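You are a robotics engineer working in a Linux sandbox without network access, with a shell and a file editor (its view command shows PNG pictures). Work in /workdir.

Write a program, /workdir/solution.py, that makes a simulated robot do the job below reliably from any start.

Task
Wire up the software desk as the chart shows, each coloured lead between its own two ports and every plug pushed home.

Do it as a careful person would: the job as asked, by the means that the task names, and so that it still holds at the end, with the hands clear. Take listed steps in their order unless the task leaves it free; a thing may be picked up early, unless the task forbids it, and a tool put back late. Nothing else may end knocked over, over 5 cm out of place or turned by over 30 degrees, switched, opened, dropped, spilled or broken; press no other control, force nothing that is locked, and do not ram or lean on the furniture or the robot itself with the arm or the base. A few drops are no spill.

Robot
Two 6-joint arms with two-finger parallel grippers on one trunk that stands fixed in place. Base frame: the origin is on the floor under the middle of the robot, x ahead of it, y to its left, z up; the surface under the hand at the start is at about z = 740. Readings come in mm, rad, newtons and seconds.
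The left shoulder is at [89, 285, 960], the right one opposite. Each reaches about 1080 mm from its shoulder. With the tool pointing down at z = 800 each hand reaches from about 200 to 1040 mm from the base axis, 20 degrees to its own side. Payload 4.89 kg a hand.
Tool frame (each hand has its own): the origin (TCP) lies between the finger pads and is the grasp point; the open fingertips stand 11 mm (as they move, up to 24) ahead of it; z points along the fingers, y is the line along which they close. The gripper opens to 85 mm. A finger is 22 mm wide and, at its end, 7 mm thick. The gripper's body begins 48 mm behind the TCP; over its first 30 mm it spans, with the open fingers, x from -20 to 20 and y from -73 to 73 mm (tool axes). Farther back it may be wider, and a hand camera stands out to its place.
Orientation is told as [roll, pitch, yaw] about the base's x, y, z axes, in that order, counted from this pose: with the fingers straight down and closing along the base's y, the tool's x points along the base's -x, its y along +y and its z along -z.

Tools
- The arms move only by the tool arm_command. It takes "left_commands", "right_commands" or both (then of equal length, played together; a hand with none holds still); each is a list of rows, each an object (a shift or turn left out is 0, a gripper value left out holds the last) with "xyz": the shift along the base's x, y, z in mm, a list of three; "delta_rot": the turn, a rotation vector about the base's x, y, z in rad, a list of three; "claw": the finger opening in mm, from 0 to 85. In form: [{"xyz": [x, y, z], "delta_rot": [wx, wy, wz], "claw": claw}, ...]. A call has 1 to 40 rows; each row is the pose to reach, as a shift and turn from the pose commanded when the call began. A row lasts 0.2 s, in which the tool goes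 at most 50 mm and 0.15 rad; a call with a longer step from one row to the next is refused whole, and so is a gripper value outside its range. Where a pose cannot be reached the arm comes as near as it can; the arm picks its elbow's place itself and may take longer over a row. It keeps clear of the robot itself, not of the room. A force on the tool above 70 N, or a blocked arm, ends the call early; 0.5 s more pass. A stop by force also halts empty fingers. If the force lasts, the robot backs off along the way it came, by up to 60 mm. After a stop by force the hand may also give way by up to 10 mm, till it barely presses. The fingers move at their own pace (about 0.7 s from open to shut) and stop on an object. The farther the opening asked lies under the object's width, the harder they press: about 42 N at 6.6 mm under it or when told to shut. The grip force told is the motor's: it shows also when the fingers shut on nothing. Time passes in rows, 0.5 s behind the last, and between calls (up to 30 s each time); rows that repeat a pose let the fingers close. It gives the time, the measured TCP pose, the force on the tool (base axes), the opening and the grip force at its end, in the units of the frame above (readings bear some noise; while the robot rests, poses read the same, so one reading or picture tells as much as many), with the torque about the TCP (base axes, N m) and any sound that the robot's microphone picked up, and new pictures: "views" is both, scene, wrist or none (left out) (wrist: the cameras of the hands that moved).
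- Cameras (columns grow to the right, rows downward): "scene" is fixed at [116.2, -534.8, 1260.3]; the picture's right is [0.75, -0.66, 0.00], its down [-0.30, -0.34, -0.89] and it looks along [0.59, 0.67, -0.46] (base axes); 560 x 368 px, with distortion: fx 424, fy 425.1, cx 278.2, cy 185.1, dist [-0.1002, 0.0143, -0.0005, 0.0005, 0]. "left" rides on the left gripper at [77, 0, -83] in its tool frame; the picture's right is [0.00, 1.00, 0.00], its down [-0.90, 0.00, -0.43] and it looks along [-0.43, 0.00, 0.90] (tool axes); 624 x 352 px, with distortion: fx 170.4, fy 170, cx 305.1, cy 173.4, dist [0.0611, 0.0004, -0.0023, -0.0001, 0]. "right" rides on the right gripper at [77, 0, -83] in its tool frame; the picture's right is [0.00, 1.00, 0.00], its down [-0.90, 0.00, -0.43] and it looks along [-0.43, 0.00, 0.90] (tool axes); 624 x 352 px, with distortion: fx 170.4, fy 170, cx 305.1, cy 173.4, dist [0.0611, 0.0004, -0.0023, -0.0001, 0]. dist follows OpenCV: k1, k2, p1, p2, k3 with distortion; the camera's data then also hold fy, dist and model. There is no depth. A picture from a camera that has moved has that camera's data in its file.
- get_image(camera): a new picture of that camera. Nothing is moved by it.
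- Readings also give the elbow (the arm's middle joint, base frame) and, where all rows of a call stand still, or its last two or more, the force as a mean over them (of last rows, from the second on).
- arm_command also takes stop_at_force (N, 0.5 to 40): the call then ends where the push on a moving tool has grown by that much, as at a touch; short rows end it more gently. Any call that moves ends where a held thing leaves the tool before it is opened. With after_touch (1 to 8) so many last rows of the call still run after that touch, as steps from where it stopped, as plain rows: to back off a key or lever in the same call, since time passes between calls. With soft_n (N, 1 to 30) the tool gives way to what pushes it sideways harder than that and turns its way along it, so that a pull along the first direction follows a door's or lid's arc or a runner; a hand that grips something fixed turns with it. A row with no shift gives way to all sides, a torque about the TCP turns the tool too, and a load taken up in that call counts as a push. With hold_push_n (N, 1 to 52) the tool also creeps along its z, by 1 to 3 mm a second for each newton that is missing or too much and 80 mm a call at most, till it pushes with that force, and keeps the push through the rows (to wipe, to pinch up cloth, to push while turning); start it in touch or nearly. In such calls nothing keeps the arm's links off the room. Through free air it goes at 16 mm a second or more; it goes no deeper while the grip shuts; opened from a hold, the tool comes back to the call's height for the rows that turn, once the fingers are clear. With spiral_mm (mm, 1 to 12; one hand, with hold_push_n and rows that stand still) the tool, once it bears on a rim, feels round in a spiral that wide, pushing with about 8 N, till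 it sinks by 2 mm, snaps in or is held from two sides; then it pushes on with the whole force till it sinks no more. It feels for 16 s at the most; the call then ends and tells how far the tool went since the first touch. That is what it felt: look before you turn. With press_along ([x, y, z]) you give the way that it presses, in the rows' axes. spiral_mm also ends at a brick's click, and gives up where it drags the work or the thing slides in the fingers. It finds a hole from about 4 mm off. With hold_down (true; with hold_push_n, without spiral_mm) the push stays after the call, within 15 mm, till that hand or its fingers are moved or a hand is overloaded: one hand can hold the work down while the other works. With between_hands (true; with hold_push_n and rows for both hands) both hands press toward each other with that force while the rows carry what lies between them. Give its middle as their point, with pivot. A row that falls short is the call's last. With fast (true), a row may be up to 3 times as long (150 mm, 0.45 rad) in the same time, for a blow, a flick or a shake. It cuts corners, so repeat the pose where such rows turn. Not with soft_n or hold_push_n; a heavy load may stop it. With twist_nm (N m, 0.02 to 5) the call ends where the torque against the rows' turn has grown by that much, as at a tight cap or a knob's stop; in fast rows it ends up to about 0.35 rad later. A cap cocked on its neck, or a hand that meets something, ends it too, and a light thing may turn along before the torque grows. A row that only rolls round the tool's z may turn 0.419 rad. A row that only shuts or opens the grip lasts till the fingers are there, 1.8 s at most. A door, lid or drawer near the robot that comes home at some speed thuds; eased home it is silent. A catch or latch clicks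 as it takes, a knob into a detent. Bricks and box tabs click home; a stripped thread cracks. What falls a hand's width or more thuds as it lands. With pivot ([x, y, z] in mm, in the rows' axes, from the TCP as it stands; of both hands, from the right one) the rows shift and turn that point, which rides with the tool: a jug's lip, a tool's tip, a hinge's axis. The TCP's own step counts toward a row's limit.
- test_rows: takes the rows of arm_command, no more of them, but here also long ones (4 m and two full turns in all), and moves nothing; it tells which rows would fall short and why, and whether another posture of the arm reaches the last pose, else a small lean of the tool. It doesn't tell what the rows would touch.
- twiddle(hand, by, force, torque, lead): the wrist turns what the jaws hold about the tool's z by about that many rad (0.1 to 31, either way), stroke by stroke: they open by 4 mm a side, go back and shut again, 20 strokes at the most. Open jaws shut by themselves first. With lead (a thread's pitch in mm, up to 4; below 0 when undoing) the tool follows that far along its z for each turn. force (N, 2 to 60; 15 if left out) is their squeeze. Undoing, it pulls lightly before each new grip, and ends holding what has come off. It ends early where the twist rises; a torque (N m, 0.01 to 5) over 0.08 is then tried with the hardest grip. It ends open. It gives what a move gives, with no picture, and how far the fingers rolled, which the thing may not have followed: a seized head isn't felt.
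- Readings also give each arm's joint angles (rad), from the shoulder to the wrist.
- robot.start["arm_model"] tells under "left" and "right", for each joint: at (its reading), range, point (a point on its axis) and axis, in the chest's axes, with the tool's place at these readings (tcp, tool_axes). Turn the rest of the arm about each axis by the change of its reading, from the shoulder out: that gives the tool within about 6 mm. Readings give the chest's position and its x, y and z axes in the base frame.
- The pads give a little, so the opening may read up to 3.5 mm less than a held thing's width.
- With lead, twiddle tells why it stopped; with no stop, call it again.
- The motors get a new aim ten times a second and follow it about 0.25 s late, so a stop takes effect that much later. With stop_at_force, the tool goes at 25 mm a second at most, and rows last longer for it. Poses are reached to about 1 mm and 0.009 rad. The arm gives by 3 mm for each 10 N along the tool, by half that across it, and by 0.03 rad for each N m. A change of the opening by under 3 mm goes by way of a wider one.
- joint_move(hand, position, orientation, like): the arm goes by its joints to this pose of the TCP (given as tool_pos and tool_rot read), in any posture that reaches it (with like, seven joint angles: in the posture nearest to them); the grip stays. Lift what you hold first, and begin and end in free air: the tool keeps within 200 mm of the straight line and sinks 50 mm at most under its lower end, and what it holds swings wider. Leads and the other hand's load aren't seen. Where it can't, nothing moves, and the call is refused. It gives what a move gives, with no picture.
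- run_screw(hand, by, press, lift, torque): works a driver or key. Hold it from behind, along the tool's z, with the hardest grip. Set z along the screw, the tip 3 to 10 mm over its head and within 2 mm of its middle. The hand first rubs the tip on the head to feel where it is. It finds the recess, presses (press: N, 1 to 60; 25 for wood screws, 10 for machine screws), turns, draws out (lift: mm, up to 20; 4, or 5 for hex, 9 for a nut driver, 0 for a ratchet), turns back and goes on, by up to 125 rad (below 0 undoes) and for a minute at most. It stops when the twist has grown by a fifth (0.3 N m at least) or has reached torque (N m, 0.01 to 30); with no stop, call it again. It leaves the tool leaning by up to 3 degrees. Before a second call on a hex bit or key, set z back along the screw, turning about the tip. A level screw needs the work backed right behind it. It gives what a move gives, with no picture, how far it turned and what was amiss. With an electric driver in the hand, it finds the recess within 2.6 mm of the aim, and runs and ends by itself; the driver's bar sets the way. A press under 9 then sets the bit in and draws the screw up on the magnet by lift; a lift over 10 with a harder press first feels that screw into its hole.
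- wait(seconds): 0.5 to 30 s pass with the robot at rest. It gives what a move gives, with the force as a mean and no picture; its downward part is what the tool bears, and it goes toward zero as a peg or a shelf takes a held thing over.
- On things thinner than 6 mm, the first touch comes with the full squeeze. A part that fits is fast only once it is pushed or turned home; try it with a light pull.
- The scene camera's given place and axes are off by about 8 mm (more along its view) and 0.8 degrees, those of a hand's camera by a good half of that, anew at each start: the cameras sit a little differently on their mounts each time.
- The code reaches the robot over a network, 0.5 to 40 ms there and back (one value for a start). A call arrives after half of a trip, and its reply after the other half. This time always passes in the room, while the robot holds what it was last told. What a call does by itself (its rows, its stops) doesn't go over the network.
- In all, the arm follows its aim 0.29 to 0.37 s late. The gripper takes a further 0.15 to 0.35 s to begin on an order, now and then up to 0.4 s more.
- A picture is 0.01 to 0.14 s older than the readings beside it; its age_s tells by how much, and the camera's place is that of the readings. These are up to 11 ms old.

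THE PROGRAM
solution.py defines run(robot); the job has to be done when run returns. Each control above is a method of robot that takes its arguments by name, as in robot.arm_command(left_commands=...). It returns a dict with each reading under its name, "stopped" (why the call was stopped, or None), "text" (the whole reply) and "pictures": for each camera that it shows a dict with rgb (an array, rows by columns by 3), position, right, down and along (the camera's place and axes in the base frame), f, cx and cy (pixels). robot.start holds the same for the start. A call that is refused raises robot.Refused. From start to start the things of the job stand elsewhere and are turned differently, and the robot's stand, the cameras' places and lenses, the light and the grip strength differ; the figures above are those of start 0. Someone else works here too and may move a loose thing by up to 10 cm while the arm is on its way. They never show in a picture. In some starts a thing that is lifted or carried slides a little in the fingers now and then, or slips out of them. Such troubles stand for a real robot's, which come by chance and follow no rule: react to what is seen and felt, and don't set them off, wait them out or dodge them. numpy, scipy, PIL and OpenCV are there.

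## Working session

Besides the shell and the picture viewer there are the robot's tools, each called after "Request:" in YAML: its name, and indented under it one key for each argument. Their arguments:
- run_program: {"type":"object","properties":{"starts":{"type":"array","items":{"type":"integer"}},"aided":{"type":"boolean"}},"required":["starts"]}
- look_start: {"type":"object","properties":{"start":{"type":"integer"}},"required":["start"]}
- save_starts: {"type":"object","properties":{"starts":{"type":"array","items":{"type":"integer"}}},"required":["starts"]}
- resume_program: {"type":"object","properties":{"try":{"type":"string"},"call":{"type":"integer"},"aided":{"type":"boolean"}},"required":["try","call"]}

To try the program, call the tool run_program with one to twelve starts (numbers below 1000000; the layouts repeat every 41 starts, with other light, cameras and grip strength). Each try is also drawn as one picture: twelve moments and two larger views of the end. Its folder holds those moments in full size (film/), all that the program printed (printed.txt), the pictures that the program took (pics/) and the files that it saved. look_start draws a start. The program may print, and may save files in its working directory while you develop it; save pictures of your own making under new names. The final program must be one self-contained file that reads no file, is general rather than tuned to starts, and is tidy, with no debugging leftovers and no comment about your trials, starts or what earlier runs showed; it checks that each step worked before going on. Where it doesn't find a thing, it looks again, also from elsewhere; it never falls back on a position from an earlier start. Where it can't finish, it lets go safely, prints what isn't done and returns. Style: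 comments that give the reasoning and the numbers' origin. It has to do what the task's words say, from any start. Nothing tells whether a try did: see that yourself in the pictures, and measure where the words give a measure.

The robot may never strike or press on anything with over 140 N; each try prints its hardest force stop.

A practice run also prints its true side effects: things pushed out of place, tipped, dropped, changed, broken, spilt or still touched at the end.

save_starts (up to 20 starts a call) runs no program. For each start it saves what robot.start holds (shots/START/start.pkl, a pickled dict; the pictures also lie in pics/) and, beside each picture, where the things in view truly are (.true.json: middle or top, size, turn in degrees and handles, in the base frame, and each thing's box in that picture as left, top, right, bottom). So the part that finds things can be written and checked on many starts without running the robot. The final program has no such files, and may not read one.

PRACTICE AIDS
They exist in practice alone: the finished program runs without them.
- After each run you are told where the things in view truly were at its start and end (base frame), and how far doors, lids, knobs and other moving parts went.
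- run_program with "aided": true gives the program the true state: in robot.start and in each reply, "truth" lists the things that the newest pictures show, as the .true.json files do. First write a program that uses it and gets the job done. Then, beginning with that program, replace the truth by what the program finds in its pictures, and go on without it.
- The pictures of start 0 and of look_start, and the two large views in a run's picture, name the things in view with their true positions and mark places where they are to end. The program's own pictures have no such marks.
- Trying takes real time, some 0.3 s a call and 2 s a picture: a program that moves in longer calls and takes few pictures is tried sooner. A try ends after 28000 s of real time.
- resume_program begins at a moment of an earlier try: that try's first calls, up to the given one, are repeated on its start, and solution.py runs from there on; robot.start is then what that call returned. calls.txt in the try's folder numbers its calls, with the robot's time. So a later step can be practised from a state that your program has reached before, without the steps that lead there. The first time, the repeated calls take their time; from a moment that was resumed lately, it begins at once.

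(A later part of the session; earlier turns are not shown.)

View /workdir/runs/027_start33/film.png

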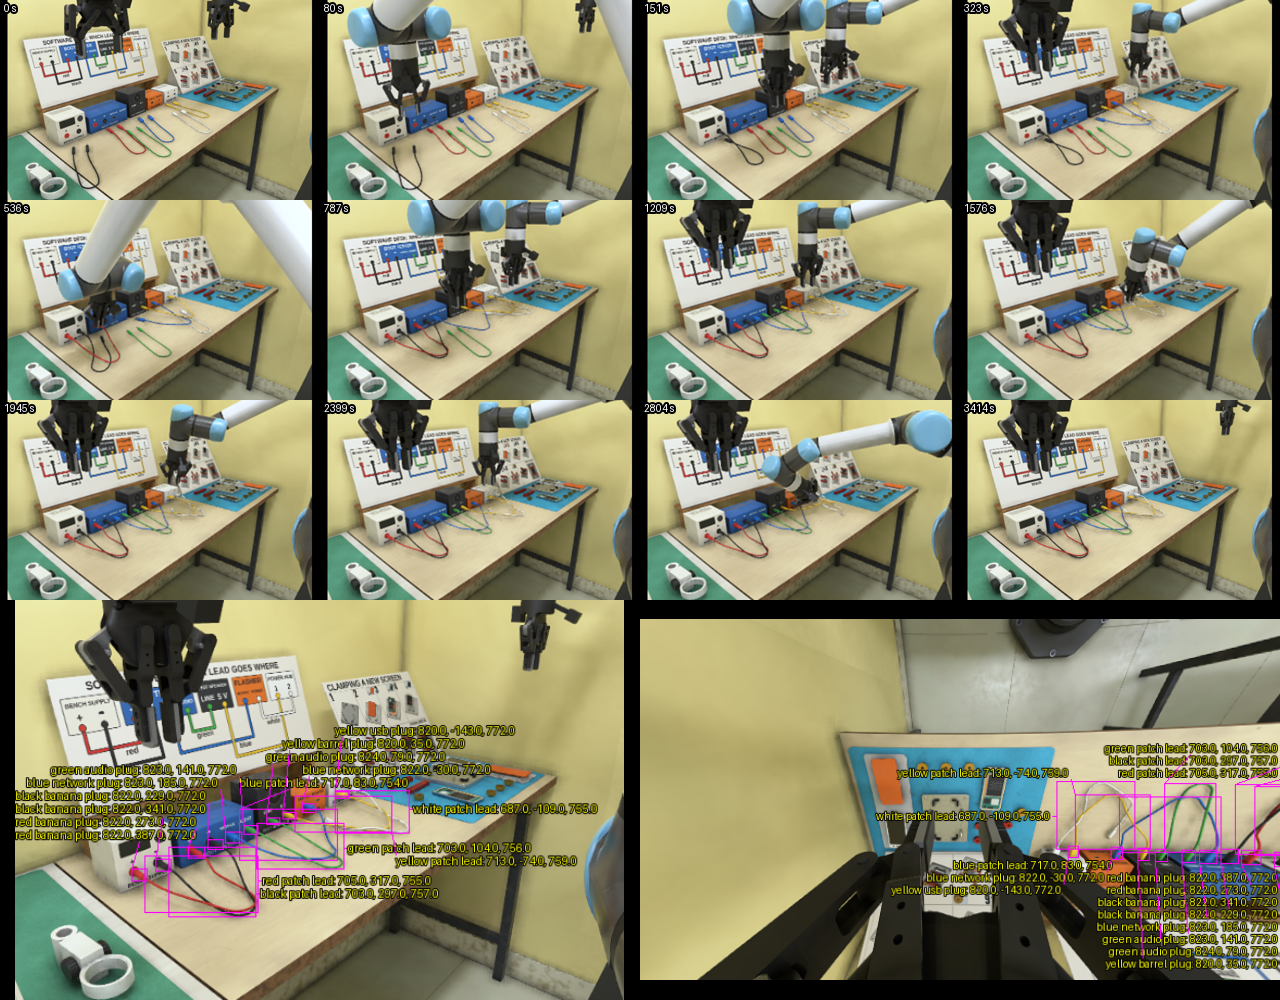

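```bash
cd /workdir && cat src/1_facts.py src/6_job.py
```

```text
"""Wire up the software desk: six coloured leads, each between the two ports that the chart gives it.

The hand cameras first find the row of devices and, from its twelve ports, the errors of their own
mounts. Then the work goes in rounds: look at the desk from six places, choose a plug that is free to
grasp and won't bury another, carry it to its port and push it in until it snaps. A plug that can't be
grasped is freed first: a cable is swept off it, a neighbour is parted from it, or it is towed out by its
own cable; only as a last resort is a plug above it pulled out again. Every round starts from new
pictures, so a lead that was moved, dropped or pulled out is simply found again.

Lengths are in mm, angles in rad, forces in N. Places on the desk are told as (u, out, height):
to the right of the first port, in front of the devices' faces, and above the desk top.
"""
import re
from functools import lru_cache, partial
from itertools import permutations, product

import cv2
import numpy as np
from scipy import ndimage
from scipy.optimize import least_squares
from scipy.sparse.csgraph import connected_components
from scipy.spatial.distance import cdist
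from scipy.spatial.transform import Rotation

# ---------------------------------------------------------------------------------------------------
# The equipment. Sizes and colours are measured in hand-camera pictures; where it stands is found anew.
# ---------------------------------------------------------------------------------------------------
DESK_Z = 740.0  # as the robot's description gives it; a first guess that the calibration refines
DESK_U = (-52.0, 622.0)  # the bare wood; beyond it lie the mats of the neighbouring desks
GROOVE_U = (-68.0, -55.0)  # the dark gap to the desk on the left
DESK_OUT = 320.0  # the desk's near edge
PORT_HEIGHT = 32.0
IVORY, BLUE, SLATE, ORANGE = (205, 203, 190), (45, 90, 160), (52, 54, 56), (215, 100, 35)
RED, BLACK, WOOD = (200, 50, 45), (35, 35, 35), (200, 185, 145)

# Left edge, right edge, height and colour of supply, tester, speaker, flasher and hub. Their faces are flush.
DEVICES = [(-30, 76, 95, IVORY), (92, 268, 65, BLUE), (284, 376, 105, SLATE),
           (392, 488, 61, ORANGE), (504, 604, 61, IVORY)]

# Name, u, colour of the face, hole (diameter, or width and height) and colour of the disc round it.
PORTS = [("supply +", 0, IVORY, (5,), RED),
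         ("supply -", 46, IVORY, (5,), BLACK),
         ("tester +", 114, BLUE, (5,), RED),
         ("tester -", 158, BLUE, (5,), BLACK),
         ("tester SERVICE", 202, BLUE, (13, 9.5), None),
         ("tester AUDIO", 246, BLUE, (4.4,), None),
         ("speaker LINE", 308, SLATE, (4.4,), None),
         ("speaker 5V", 352, SLATE, (6.5,), None),
         ("flasher SERVICE", 417, ORANGE, (13, 9.5), None),
         ("flasher POWER", 463, ORANGE, (9.3, 3.5), None),
         ("hub 1", 530, IVORY, (13, 5.5), None),
         ("hub 2", 578, IVORY, (13, 5.5), None)]
PORT_U = np.array([port[1] for port in PORTS], float)

# The chart behind the devices: for each lead its two ports, left one first, and the plug that each takes.
CHART = {"red": {0: "banana", 2: "banana"},
         "black": {1: "banana", 3: "banana"},
         "blue": {4: "network", 8: "network"},
         "green": {5: "audio", 6: "audio"},
         "yellow": {7: "barrel", 10: "usb-a"},
         "white": {9: "usb-c", 11: "usb-a"}}
COLOUR_AT = {port: colour for colour, ends in CHART.items() for port in ends}

# Width, height and length of a plug's coloured body, and the length of the metal tip ahead of it.
KINDS = {"banana": (10, 10, 32, 17), "audio": (9, 9, 27, 14), "network": (14, 11, 28, 13),
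         "barrel": (10, 10, 28, 10), "usb-a": (16, 8, 28, 9), "usb-c": (12, 6.5, 24, 7)}
SLEEVE = 10.0  # the stiff, tapered sleeve behind every body
CABLE = 4.0  # thickness of the cables
LEAD = 430.0  # length of a lead between the middles of its plugs

# From the robot's description.
SIDES = ("left", "right")
UP = np.array([0.0, 0.0, 1.0])
FINGERS_DOWN = np.diag([-1.0, 1.0, -1.0])  # the tool's axes at roll = pitch = yaw = 0
CAMERA_AT = np.array([77.0, 0.0, -83.0])  # in the tool's axes
FINGERTIP = 24.0  # how far nearly shut fingers reach beyond the TCP
PAD = 11.0  # half a finger's width


def attitude(yaw, tilt):
    """The tool's axes with the fingers closing across the heading yaw and leaning forward by tilt."""
    return Rotation.from_euler("xyz", [0, -tilt, yaw]).as_matrix() @ FINGERS_DOWN


def heading(yaw):
    return np.array([np.cos(yaw), np.sin(yaw), 0.0])


def ramp(value, zero_at, one_at):
    """A soft threshold: 0 at zero_at and beyond, 1 at one_at and beyond."""
    return np.clip((value - zero_at) / (one_at - zero_at), 0, 1)


def distance_to(points, others):
    """How far each point is from the nearest of the others, seen from above."""
    return cdist(points[:, :2], others[:, :2]).min(1, initial=np.inf)


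def tool_pose(reply, side):
    axes = Rotation.from_euler("xyz", reply[side + "_tool_rot"]).as_matrix() @ FINGERS_DOWN
    return np.array(reply[side + "_tool_pos"], float), axes


# ---------------------------------------------------------------------------------------------------
# The job
# ---------------------------------------------------------------------------------------------------
TRAVEL_HEIGHT = 155.0  # of the TCP; the fingertips then clear the tallest device by 25 mm
HOVER = 50.0  # from this far above its grasp a plug is in full view of the hand's camera
CARRY_LIFT = 28.0  # above the ports, so that a carried plug passes over the seated ones
TIP_GAP = 5.0  # between a plug's tip and the face when the push begins
PLAY = np.radians(8)  # how far the shortest plug can lean in its port
PATIENCE = 6  # a plug usually takes one or two steps; after this many it no longer goes ahead of the others
MOST_STEPS = PATIENCE * len(PORTS)
DETOUR = 7.0  # the cost of a step that only makes a plug easier to grasp

# Camera places (u, out, height, yaw, tilt) of the left and the right hand.
# For the calibration the ports are seen from near, from both sides and from above.
CALIBRATION = [((130, 170, 170, 0, 25), (450, 170, 170, 0, 25)),
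               ((150, 160, 130, 30, 40), (470, 160, 130, 30, 40)),
               ((110, 160, 130, -30, 40), (430, 160, 130, -30, 40)),
               ((130, 105, 190, 0, 6), (450, 105, 190, 0, 6))]
# Cables run mostly toward the devices, so views side by side tell their heights.
SURVEY = [((150, 280, 255), (440, 280, 255)), ((40, 110, 255), (370, 150, 255)), ((210, 150, 255), (540, 110, 255))]
# If a plug is missing: closer, and from the desk's ends.
SEARCH = [((150, 80, 200), (440, 80, 200)), ((-10, 200, 220), (600, 200, 220))]
# An idle hand waits high up on its own side, out of the other's reach.
PARKED = {side: (np.array([520.0, y, DESK_Z + 340]), FINGERS_DOWN) for side, y in zip(SIDES, (480, -480))}


class Job:
    def __init__(self, robot):
        self.robot = Robot(robot)
        self.hands = list(self.robot.hands.values())
        self.panel = self.mounts = None
        self.placed = set()  # ports in which a plug stands
        self.latched = set()  # those of them whose plug is known to be home
        self.askew = {}  # those that want straightening, and how far each dips
        self.presses = dict.fromkeys(COLOUR_AT, 0)
        self.pops = 0  # how many of the pops heard have been looked into
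        self.tries = dict.fromkeys(COLOUR_AT, 0)
        self.misses = dict.fromkeys(COLOUR_AT, 0)  # failed grasps since the plug was last moved
        self.pulled_for = {}  # for a port whose plug was pulled out again, the port whose plug lay under it
        self.touched = []  # where leads were towed or parted, so that what didn't help isn't repeated

    # ----- looking -----

    def look(self, poses, **options):
        """Take both hands to their poses and return the reply with their pictures."""
        self.robot.move({hand: [pose] for hand, pose in zip(self.hands, poses)}, views="wrist", **options)
        return self.robot.reply

    def desk_views(self, stations):
        replies = [self.look([self.panel.camera_pose(*place) for place in station]) for station in stations]
        return [DeskView(reply, side, self.panel, self.mounts[side]) for reply in replies for side in SIDES]

    def find_devices(self):
        """Find the panel and calibrate the cameras, from another place if the first gives no sure answer."""
        for x, y in ((660, 0), (600, 100), (700, -100), (560, 0)):
            reply = self.look([(np.array([x, y + aside, DESK_Z + 190]), attitude(0, np.radians(35)))
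                               for aside in (170, -170)])
            views = [View(reply, side) for side in SIDES]
            panel, score = max(map(find_panel, views), key=lambda found: found[1])
            if score < 0.55:  # the devices give 0.7 or more
                continue
            panel, mounts, _, _ = calibrate(views, panel, dict.fromkeys(SIDES, np.zeros(6)), (14,))
            for station in CALIBRATION:
                reply = self.look([panel.camera_pose(*place) for place in station])
                views += [View(reply, side) for side in SIDES]
            self.panel, self.mounts, count, miss = calibrate(views, panel, mounts, (14, 6, 3))
            if count >= 10 and miss < 0.35:  # a good fit has about 25 sightings a camera and misses by 0.15 px
                return True
        self.panel = None
        return False

    def check_placed(self, views):
        """See which ports hold their plugs, and note those that were nudged askew.

        A seated plug's outline scores about 0.8 at a taken port and 0.15 at most at an empty one. It scores
        in between if the plug is askew, or if one of its colour lies beneath, which can also draw the fit off.
        """
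        taken, self.askew = set(), {}
        for port in COLOUR_AT:
            home = seated_plug(self.panel, port)
            silhouettes = Silhouettes(views, home.colour, home.middle)
            covered = silhouettes.score(home) > 0.3
            if not covered and port not in self.placed:
                continue
            plug = silhouettes.fit(home)
            along, across, up = home.local(plug.middle)
            in_line = plug.fit > 0.3 and abs(across) < 6 and abs(up) < 8 and along > -home.tip
            if in_line or covered and port in self.placed:  # one sign keeps a plug on the list, both put it there
                taken.add(port)
            # A good fit tells the lean to about 2 degrees. What two presses don't straighten is left alone.
            leans = plug.fit > LEAST_FIT and max(abs(plug.yaw - home.yaw), abs(plug.dip)) > np.radians(4)
            if in_line and leans and self.presses[port] < 2:
                self.askew[port] = np.clip(plug.dip, -PLAY, PLAY)
        pops = self.robot.heard.count("pop")
        if pops - self.pops > len(self.latched - taken):
            self.latched = set()  # one has come loose but still hangs in its port, which pictures can't tell
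        self.placed, self.latched, self.pops = taken, self.latched & taken, pops

    def survey(self):
        """Look at the desk, check the placed plugs, and find the loose plugs and the cables."""
        views = self.desk_views(SURVEY)
        self.check_placed(views)
        for stations in ([], SEARCH):
            views += self.desk_views(stations)
            for view, port in product(views, self.placed):
                view.blank(seated_plug(self.panel, port))
            loose = {}
            for colour, ends in CHART.items():
                ports = [port for port in ends if port not in self.placed]
                loose.update(find_loose_plugs(views, self.panel, colour, ports) if ports else {})
            if sum(plug.fit > LEAST_FIT for plug in loose.values()) + len(self.placed) == len(PORTS):
                break
        ends = {**loose, **{port: seated_plug(self.panel, port) for port in self.placed}}
        cables = mend_cables(find_cables(views, self.panel), ends.values())
        for port, other in (pair for ports in CHART.values() for pair in permutations(ports)):
            stand_in = port not in ends and other in ends and hidden_plug(port, ends[other], cables)
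            if stand_in:
                loose[port] = stand_in
        return Obstacles(self.panel, self.placed, loose, cables)

    # ----- moving one hand -----

    def approach(self, hand, pose, opening):
        """Bring the hand over a pose while the other makes room; returns its view from there, or None."""
        other, = (h for h in self.hands if h is not hand)
        hover = withdrawn(pose, HOVER)
        above = shifted(hover, (self.panel.desk_z + TRAVEL_HEIGHT - hover[0][2]) * UP)
        if not (self.robot.move({hand: [above], other: [PARKED[other.side]]}, claw=opening)
                and self.robot.move({hand: [hover]}, step=20, views="wrist")):
            return None
        return DeskView(self.robot.reply, hand.side, self.panel, self.mounts[hand.side])

    def sweep(self, hand, plug, grasp):
        """Push the cable off the plug with shut fingers, then open them there, which holds it aside."""
        robot, skimming = self.robot, grasp.skimming_pose(self.panel, plug)
        entry = shifted(skimming, grasp.sweep)
        if not robot.move({hand: [withdrawn(entry, 35)]}, claw=0, step=10):
            return False
        robot.move({hand: [entry]}, step=4, stop_at_force=GENTLE)
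        robot.settle(hand, entry, grasp.sweep / np.linalg.norm(grasp.sweep), 0.6)
        if not robot.move({hand: [skimming]}, step=3, trust=0.0, stop_at_force=GENTLE):
            return False
        robot.settle(hand, skimming, UP, 0.8)
        robot.grip(hand, grasp.opening)
        return True

    def come_down(self, hand, pose):
        """Go to just above a pose and get well centred on it."""
        near = withdrawn(pose, 14)
        arrived = self.robot.move({hand: [near]}, step=5, stop_at_force=GENTLE)
        if arrived:
            self.robot.settle(hand, near, UP, 0.8)
        return arrived

    def take(self, hand, pose, width, slack):
        """Go the last bit down and shut the fingers, unless something kept them more than slack too high."""
        for last in (False, True):
            if not self.robot.move({hand: [pose]}, step=2.5, trust=0.0, stop_at_force=GENTLE):
                hand.aim = hand.pose  # they have landed on a cable, and shall not press on it
            if last or hand.place[2] - pose[0][2] < 1.5:
                break
            self.robot.grip(hand, width + 2)  # closer together they may slip off it
        if hand.place[2] - pose[0][2] > slack:
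            return False
        self.robot.grip(hand, 0)
        return True

    def leave(self, hand):
        """Open the fingers and draw them out along their length, then up to travel height.

        Near the ports they open just enough. In the open they make room for a plug's length, or its
        springy cable may wedge it across between them.
< truncated lines 276-314 >
...ts diagonal, as its lead's twist can roll it.
        excess = 0.42 * plug.width if plug.width == plug.height and grasp.cost < 5 else 1.2
        if -1.2 < hand.width - plug.width < excess:
            return plug, None
        if abs(hand.width - plug.height) < 1.2:  # the pictures were wrong about the side it lies on
            middle = plug.middle + (plug.width - plug.height) / 2 * UP
            return Plug(plug.colour, plug.kind, middle, plug.yaw, not plug.on_edge, plug.dip), None
        return plug, f"the fingers closed on {hand.width} mm"

    def connect(self, hand, obstacles, port, grasp, next_in=None):
        """Take a loose plug and push it home in its port. Returns what went wrong, or None.

        It is laid down in the open instead if it can't go in as it is held, or is to make room at the port next_in.
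        """
        panel = self.panel
        plug, trouble = self.pick(hand, port, obstacles.loose[port], grasp)
        self.misses[port] = self.misses[port] + 1 if trouble else 0
        if trouble:
            return trouble
        held = hand.pose
        home = grasp.home_pose(panel, plug, port, hand.place)
        ready = shifted(home, -(plug.tip + TIP_GAP) * panel.inward)
        over = shifted(ready, CARRY_LIFT * UP - 12 * panel.inward)
        freed = shifted(withdrawn(held, 2), -way_from_under(obstacles, plug, grasp) * plug.ahead)
        lifted = withdrawn(freed, over[0][2] - freed[0][2])
        # It is turned toward the devices only when far enough out for its tip to pass their faces.
        turned_in = lifted[0] - max(0, panel.local(over[0])[1] + 10 - panel.local(lifted[0])[1]) * panel.inward, home[1]
        roll = np.radians(50) * plug.on_edge  # past its balance, from where it falls flat
        if not self.carry(hand, [withdrawn(held, 2), freed, lifted]):
            trouble = "its lead caught as it was lifted"
        elif next_in is None and not plug.on_edge and abs(grasp.swivel) < np.pi / 2:
            if not self.carry(hand, [turned_in, over]):
                trouble = "its lead caught on the way"
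            elif self.insert(hand, plug, port, ready):
                return None
            else:
                # Another plug may lie on top of it, held along unfelt. Such a stack topples at 27 degrees.
                trouble, roll = "it did not snap home", np.radians(35)
                self.robot.move({hand: [ready, over]}, step=15)
        if not hand.holds(plug):
            return "it slipped from the fingers"
        self.lay_down(hand, obstacles, plug, held, free_place(obstacles, port, plug, next_in), roll)
        return trouble

    def insert(self, hand, plug, port, ready):
        """Push the held plug home from the pose ready. True if it snapped.

        The push tips the hand forward by 3 or 4 degrees, and a plug that points down by 5 jams, so it
        sets out with its nose up. The second try, with a wider spiral, allows for a slide in the fingers.
        """
        robot, inward = self.robot, self.panel.inward
        tip = self.panel.port(port) - TIP_GAP * inward
        for spiral, nose_up in ((4, 3), (9, 8)):
            start = swung(ready, tip, np.radians(nose_up) * self.panel.along)
            if not self.carry(hand, [shifted(start, -6 * inward), start]):
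                return False
            self.placed.add(port)  # even if it slips from the fingers it may stay there, which the next look will tell
            robot.settle(hand, start, inward, 0.5)
            if robot.push(hand, inward, spiral):
                self.latched.add(port)
                return True
            if not hand.holds(plug):
                return False
            robot.move({hand: [shifted(hand.pose, ((start[0] - hand.place) @ inward) * inward)]}, step=5)
        return False

    def lay_down(self, hand, obstacles, plug, held, place, roll=0.0):
        """Put a plug that was grasped at the pose held down at another place, where it can be grasped afresh.

        Rolled about its length, it is let go just high enough for the lower finger to open (by 13 mm), and
        the hand leans to the side that keeps it off the devices and over this desk.
        """
        turn = (place.yaw - plug.yaw) * UP
        lift = 1 + plug.height / 2 * (np.cos(roll) - 1) + (plug.width / 2 + 13 + FINGER) * np.sin(roll)
        arm, axes = turned(held[0] - plug.middle, turn), turned(held[1], turn)
        poses = [(place.middle + lift * UP + turned(arm, lean), turned(axes, lean))
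                 for lean in (roll * place.ahead, -roll * place.ahead)]
        pose = min(poses, key=lambda pose: obstacles.solid_cost(obstacles.fixed, pose, plug.width + 26)
                   + 0.01 * abs(self.panel.local(withdrawn(pose, 100)[0])[0] - np.mean(DESK_U)))
        above = np.append(pose[0][:2], max(hand.place[2], pose[0][2] + 15))
        self.carry(hand, [(above, axes), (above, pose[1])], 2 * GENTLE)
        self.robot.move({hand: [pose]}, step=4, stop_at_force=GENTLE)

    def tow(self, hand, port, pinch, goal):
        """Pinch a cable and draw it to the goal, low over the desk, so that its plug slides into the open."""
        self.touched.append(pinch[0] - FINGERTIP * UP)
        # A cable sinks into the pads and reads 1.3 to 3.5 mm; two cables read twice that.
        if not (self.approach(hand, pinch, PINCH_OPENING) and self.come_down(hand, pinch)
                and self.take(hand, pinch, CABLE, 2) and 0.8 < hand.width < 2 * CABLE + 1):
            return "the fingers did not close on its cable"
        self.carry(hand, [withdrawn(pinch, TOW_GAP), goal])
        self.misses[port] = 0
        return None

    def part(self, hand, port, pose):
        """Open the fingertips on the crack between two plugs, which rolls them apart, until they pass between them."""
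        self.touched.append(pose[0] - FINGERTIP * UP)
        if not self.approach(hand, pose, 0):
            return "the hand did not get over it"
        for _ in range(3):
            self.robot.grip(hand, 0)
            if not self.come_down(hand, withdrawn(pose, 5)):
                return "something was in the fingers' way"
            through = self.robot.move({hand: [pose]}, step=1.5, trust=0.0, stop_at_force=GENTLE - 2)
            if not through:
                self.robot.move({hand: [withdrawn(hand.pose, -1.5)]}, trust=0.0)  # about 5 N, as the arm gives
            self.robot.grip(hand, PARTING)
            if through:
                break
            self.robot.move({hand: [withdrawn(pose, 20)]}, step=10)
        self.misses[port] = 0
        return None

    def take_seated(self, hand, port, below=0.0, lean=0.0):
        """Grasp a plug in its port, with the fingertips that far below its underside. True if it is held.

        21 mm behind the body's front and leaning by 15 degrees or more, the gripper clears the tallest device.
        """
        plug = seated_plug(self.panel, port)
        pose = fingers_at(self.panel, plug.point(plug.length / 2 - 21), plug.yaw, np.radians(15) + lean,
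                          PORT_HEIGHT - plug.height / 2 - below)
        return (self.approach(hand, pose, plug.width + 10) and self.come_down(hand, pose)
                and self.take(hand, pose, plug.width, 3) and hand.holds(plug))

    def press_home(self, hand, port):
        """Grasp a plug that stands in its port askew or maybe unlatched, push it, and try it with a light pull.

        A drooping plug is 3 mm lower where it is held. The fingers square it sideways, and the wrist levels it.
        """
        inward, plug, dip = self.panel.inward, seated_plug(self.panel, port), self.askew.get(port, 0.0)
        self.presses[port] += 1
        if not self.take_seated(hand, port, 6.0, max(0.0, -dip)):
            if hand.width < 1:  # they met nothing, so the port counts as empty unless a plug is plain to see
                self.placed.discard(port)
            return "the fingers did not close on it at its port"
        level = swung(hand.pose, self.panel.port(port), dip * self.panel.along)
        self.robot.move({hand: [level]}, stop_at_force=GENTLE - 2)
        if not self.robot.push(hand, inward, 2):
            home = hand.pose
            if self.robot.move({hand: [shifted(home, -8 * inward)]}, step=0.5, stop_at_force=GENTLE - 2):
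                self.latched.discard(port)
                ready = shifted(home, -(plug.tip + TIP_GAP) * inward)
                return None if self.insert(hand, plug, port, ready) else "it did not snap home"
            self.robot.push(hand, inward, 2)
        self.latched.add(port)
        return None

    def unplug(self, hand, obstacles, port, buried):
        """Pull a seated plug straight out and lay it down in the open, to get at the one for the port buried."""
        inward, plug = self.panel.inward, seated_plug(self.panel, port)
        if not self.take_seated(hand, port):
            return f"the plug over it, at {PORTS[port][0]}, could not be grasped"
        held = hand.pose
        self.latched.discard(port)
        self.robot.move({hand: [shifted(held, -(plug.tip + 2 * TIP_GAP) * inward)]}, step=2, stop_at_force=PUSH)
        self.pops = self.robot.heard.count("pop")
        if (held[0] - hand.place) @ inward < plug.tip or not hand.holds(plug):
            return f"the plug over it, at {PORTS[port][0]}, did not come out"
        self.placed.discard(port)
        self.pulled_for[port] = buried
        self.pulled_for.pop(buried, None)
        self.carry(hand, [shifted(hand.aim, CARRY_LIFT * UP - 20 * inward)])
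        lying = plug.moved((plug.height / 2 - PORT_HEIGHT) * UP - 70 * inward)
        self.lay_down(hand, obstacles, plug, held, free_place(obstacles, port, lying))
        return None

    def hand_for(self, *places):
        return min(self.hands, key=lambda hand: max(overreach(hand.side, place, 0) for place in places))

    def plan(self, obstacles, port):
        """The cheapest next step for a loose plug, as its cost, the hand and a function that takes the step."""
        plug, steps = obstacles.loose[port], [(IMPOSSIBLE, None, None)]
        if plug.fit > LEAST_FIT:
            hand = self.hand_for(plug.middle, self.panel.port(port))
            grasp = best_grasp(obstacles, port, hand.side)
            # A grasp that has failed is worse than it looks, and so is one that only serves to turn the plug.
            cost = grasp.cost + 5 * self.misses[port] + 3 * (plug.on_edge or abs(plug.yaw) > WRIST)
            steps.append((cost, hand, partial(self.connect, hand, obstacles, port, grasp)))
        if steps[-1][0] > DETOUR:
            hand = self.hand_for(plug.middle)
            cost, *poses = best_tow(obstacles, port, hand.side, self.touched)
            steps.append((DETOUR + cost, hand, partial(self.tow, hand, port, *poses)))
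            cost, pose = best_parting(obstacles, port, self.touched)
            steps.append((DETOUR + cost, hand, partial(self.part, hand, port, pose)))
            u, out, _ = self.panel.local(plug.middle)
            if under_ports(u, out, self.latched) > 0.3:
                above = min(self.latched, key=lambda seated: abs(PORT_U[seated] - u))
                hand = self.hand_for(self.panel.port(above))
                # Undoing work comes after other steps have failed, and last of all if it only swaps the two again.
                cost = max(6, 15 - 3 * self.tries[port]) + 15 * (self.pulled_for.get(port) == above)
                steps.append((DETOUR + cost, hand, partial(self.unplug, hand, obstacles, above, port)))
        return min(steps, key=lambda step: step[0])

    def delay(self, obstacles, port, cost):
        """How much a plug should wait: one that is doubtful or awkward may be freed by moving the others."""
        doubt = 10 * max(0, SURE_FIT - obstacles.loose[port].fit)
        return 0.7 * cost + doubt + 0.7 * self.tries[port] + 15 * (self.pulled_for.get(port) in obstacles.loose)

    def choose(self, obstacles):
        """The port to work on next, the hand and the step; None if there is nothing that can be done."""
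        plans = {port: self.plan(obstacles, port) for port in obstacles.loose}
        delays = {port: self.delay(obstacles, port, cost) for port, (cost, _, _) in plans.items() if cost < IMPOSSIBLE}
        # Straightening comes last, when nothing will nudge the plug again.
        unsure = self.askew if len(self.latched) == len(PORTS) else self.placed - self.latched
        for port in sorted(unsure, key=self.tries.get):
            if self.tries[port] < PATIENCE or not delays:
                hand = self.hand_for(self.panel.port(port))
                return port, hand, partial(self.press_home, hand, port)
        if not delays:
            return None
        port = next_port(obstacles, delays)
        for other in delays if plans[port][2].func == self.connect else ():
            # A plug that this one would bury is dealt with first, while that is still easy.
            if other != port and self.tries[other] < PATIENCE and burial(obstacles, port, obstacles.loose[other]) > 0.3:
                _, hand, step = plans[other]
                only_aside = step.func == self.connect and self.tries[other] < 2
                return other, hand, partial(step, next_in=port) if only_aside else step
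        return port, *plans[port][1:]

    def wire_up(self):
        if not self.find_devices():
            print("The devices were not found.")
            return
        idle = 0
        while idle < 3:  # fresh pictures may show a way that the last ones didn't
            obstacles = self.survey()
            done = len(self.latched) == len(PORTS) and not self.askew
            if done or sum(self.tries.values()) == MOST_STEPS:
                return
            choice = self.choose(obstacles)
            idle = 0 if choice else idle + 1
            if choice:
                port, hand, step = choice
                self.tries[port] += 1
                trouble = step()
                self.leave(hand)
                if trouble:
                    print(f"The {COLOUR_AT[port]} plug for {PORTS[port][0]}: {trouble}.")

    def let_go(self):
        """Lower what a hand may hold onto the desk, and leave it there."""
        for hand in self.hands:
            if self.panel and self.panel.local(hand.place)[2] < TRAVEL_HEIGHT - 5:
                low = np.append(hand.place[:2], self.panel.desk_z + FINGERTIP + TOW_GAP), hand.pose[1]
                self.robot.move({hand: [low]}, step=4, stop_at_force=GENTLE)
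                self.leave(hand)

    def finish(self):
        self.look(PARKED.values())
        missing = [f"{COLOUR_AT[port]} to {PORTS[port][0]}" for port in sorted(set(COLOUR_AT) - self.latched)]
        print("Not done: " + ", ".join(missing) + "." if missing else "All twelve plugs are home.")


def run(robot):
    job = Job(robot)
    try:
        job.wire_up()
    except robot.Refused as refusal:
        print(f"The robot refused a move: {refusal}")
        job.let_go()
    job.finish()
```

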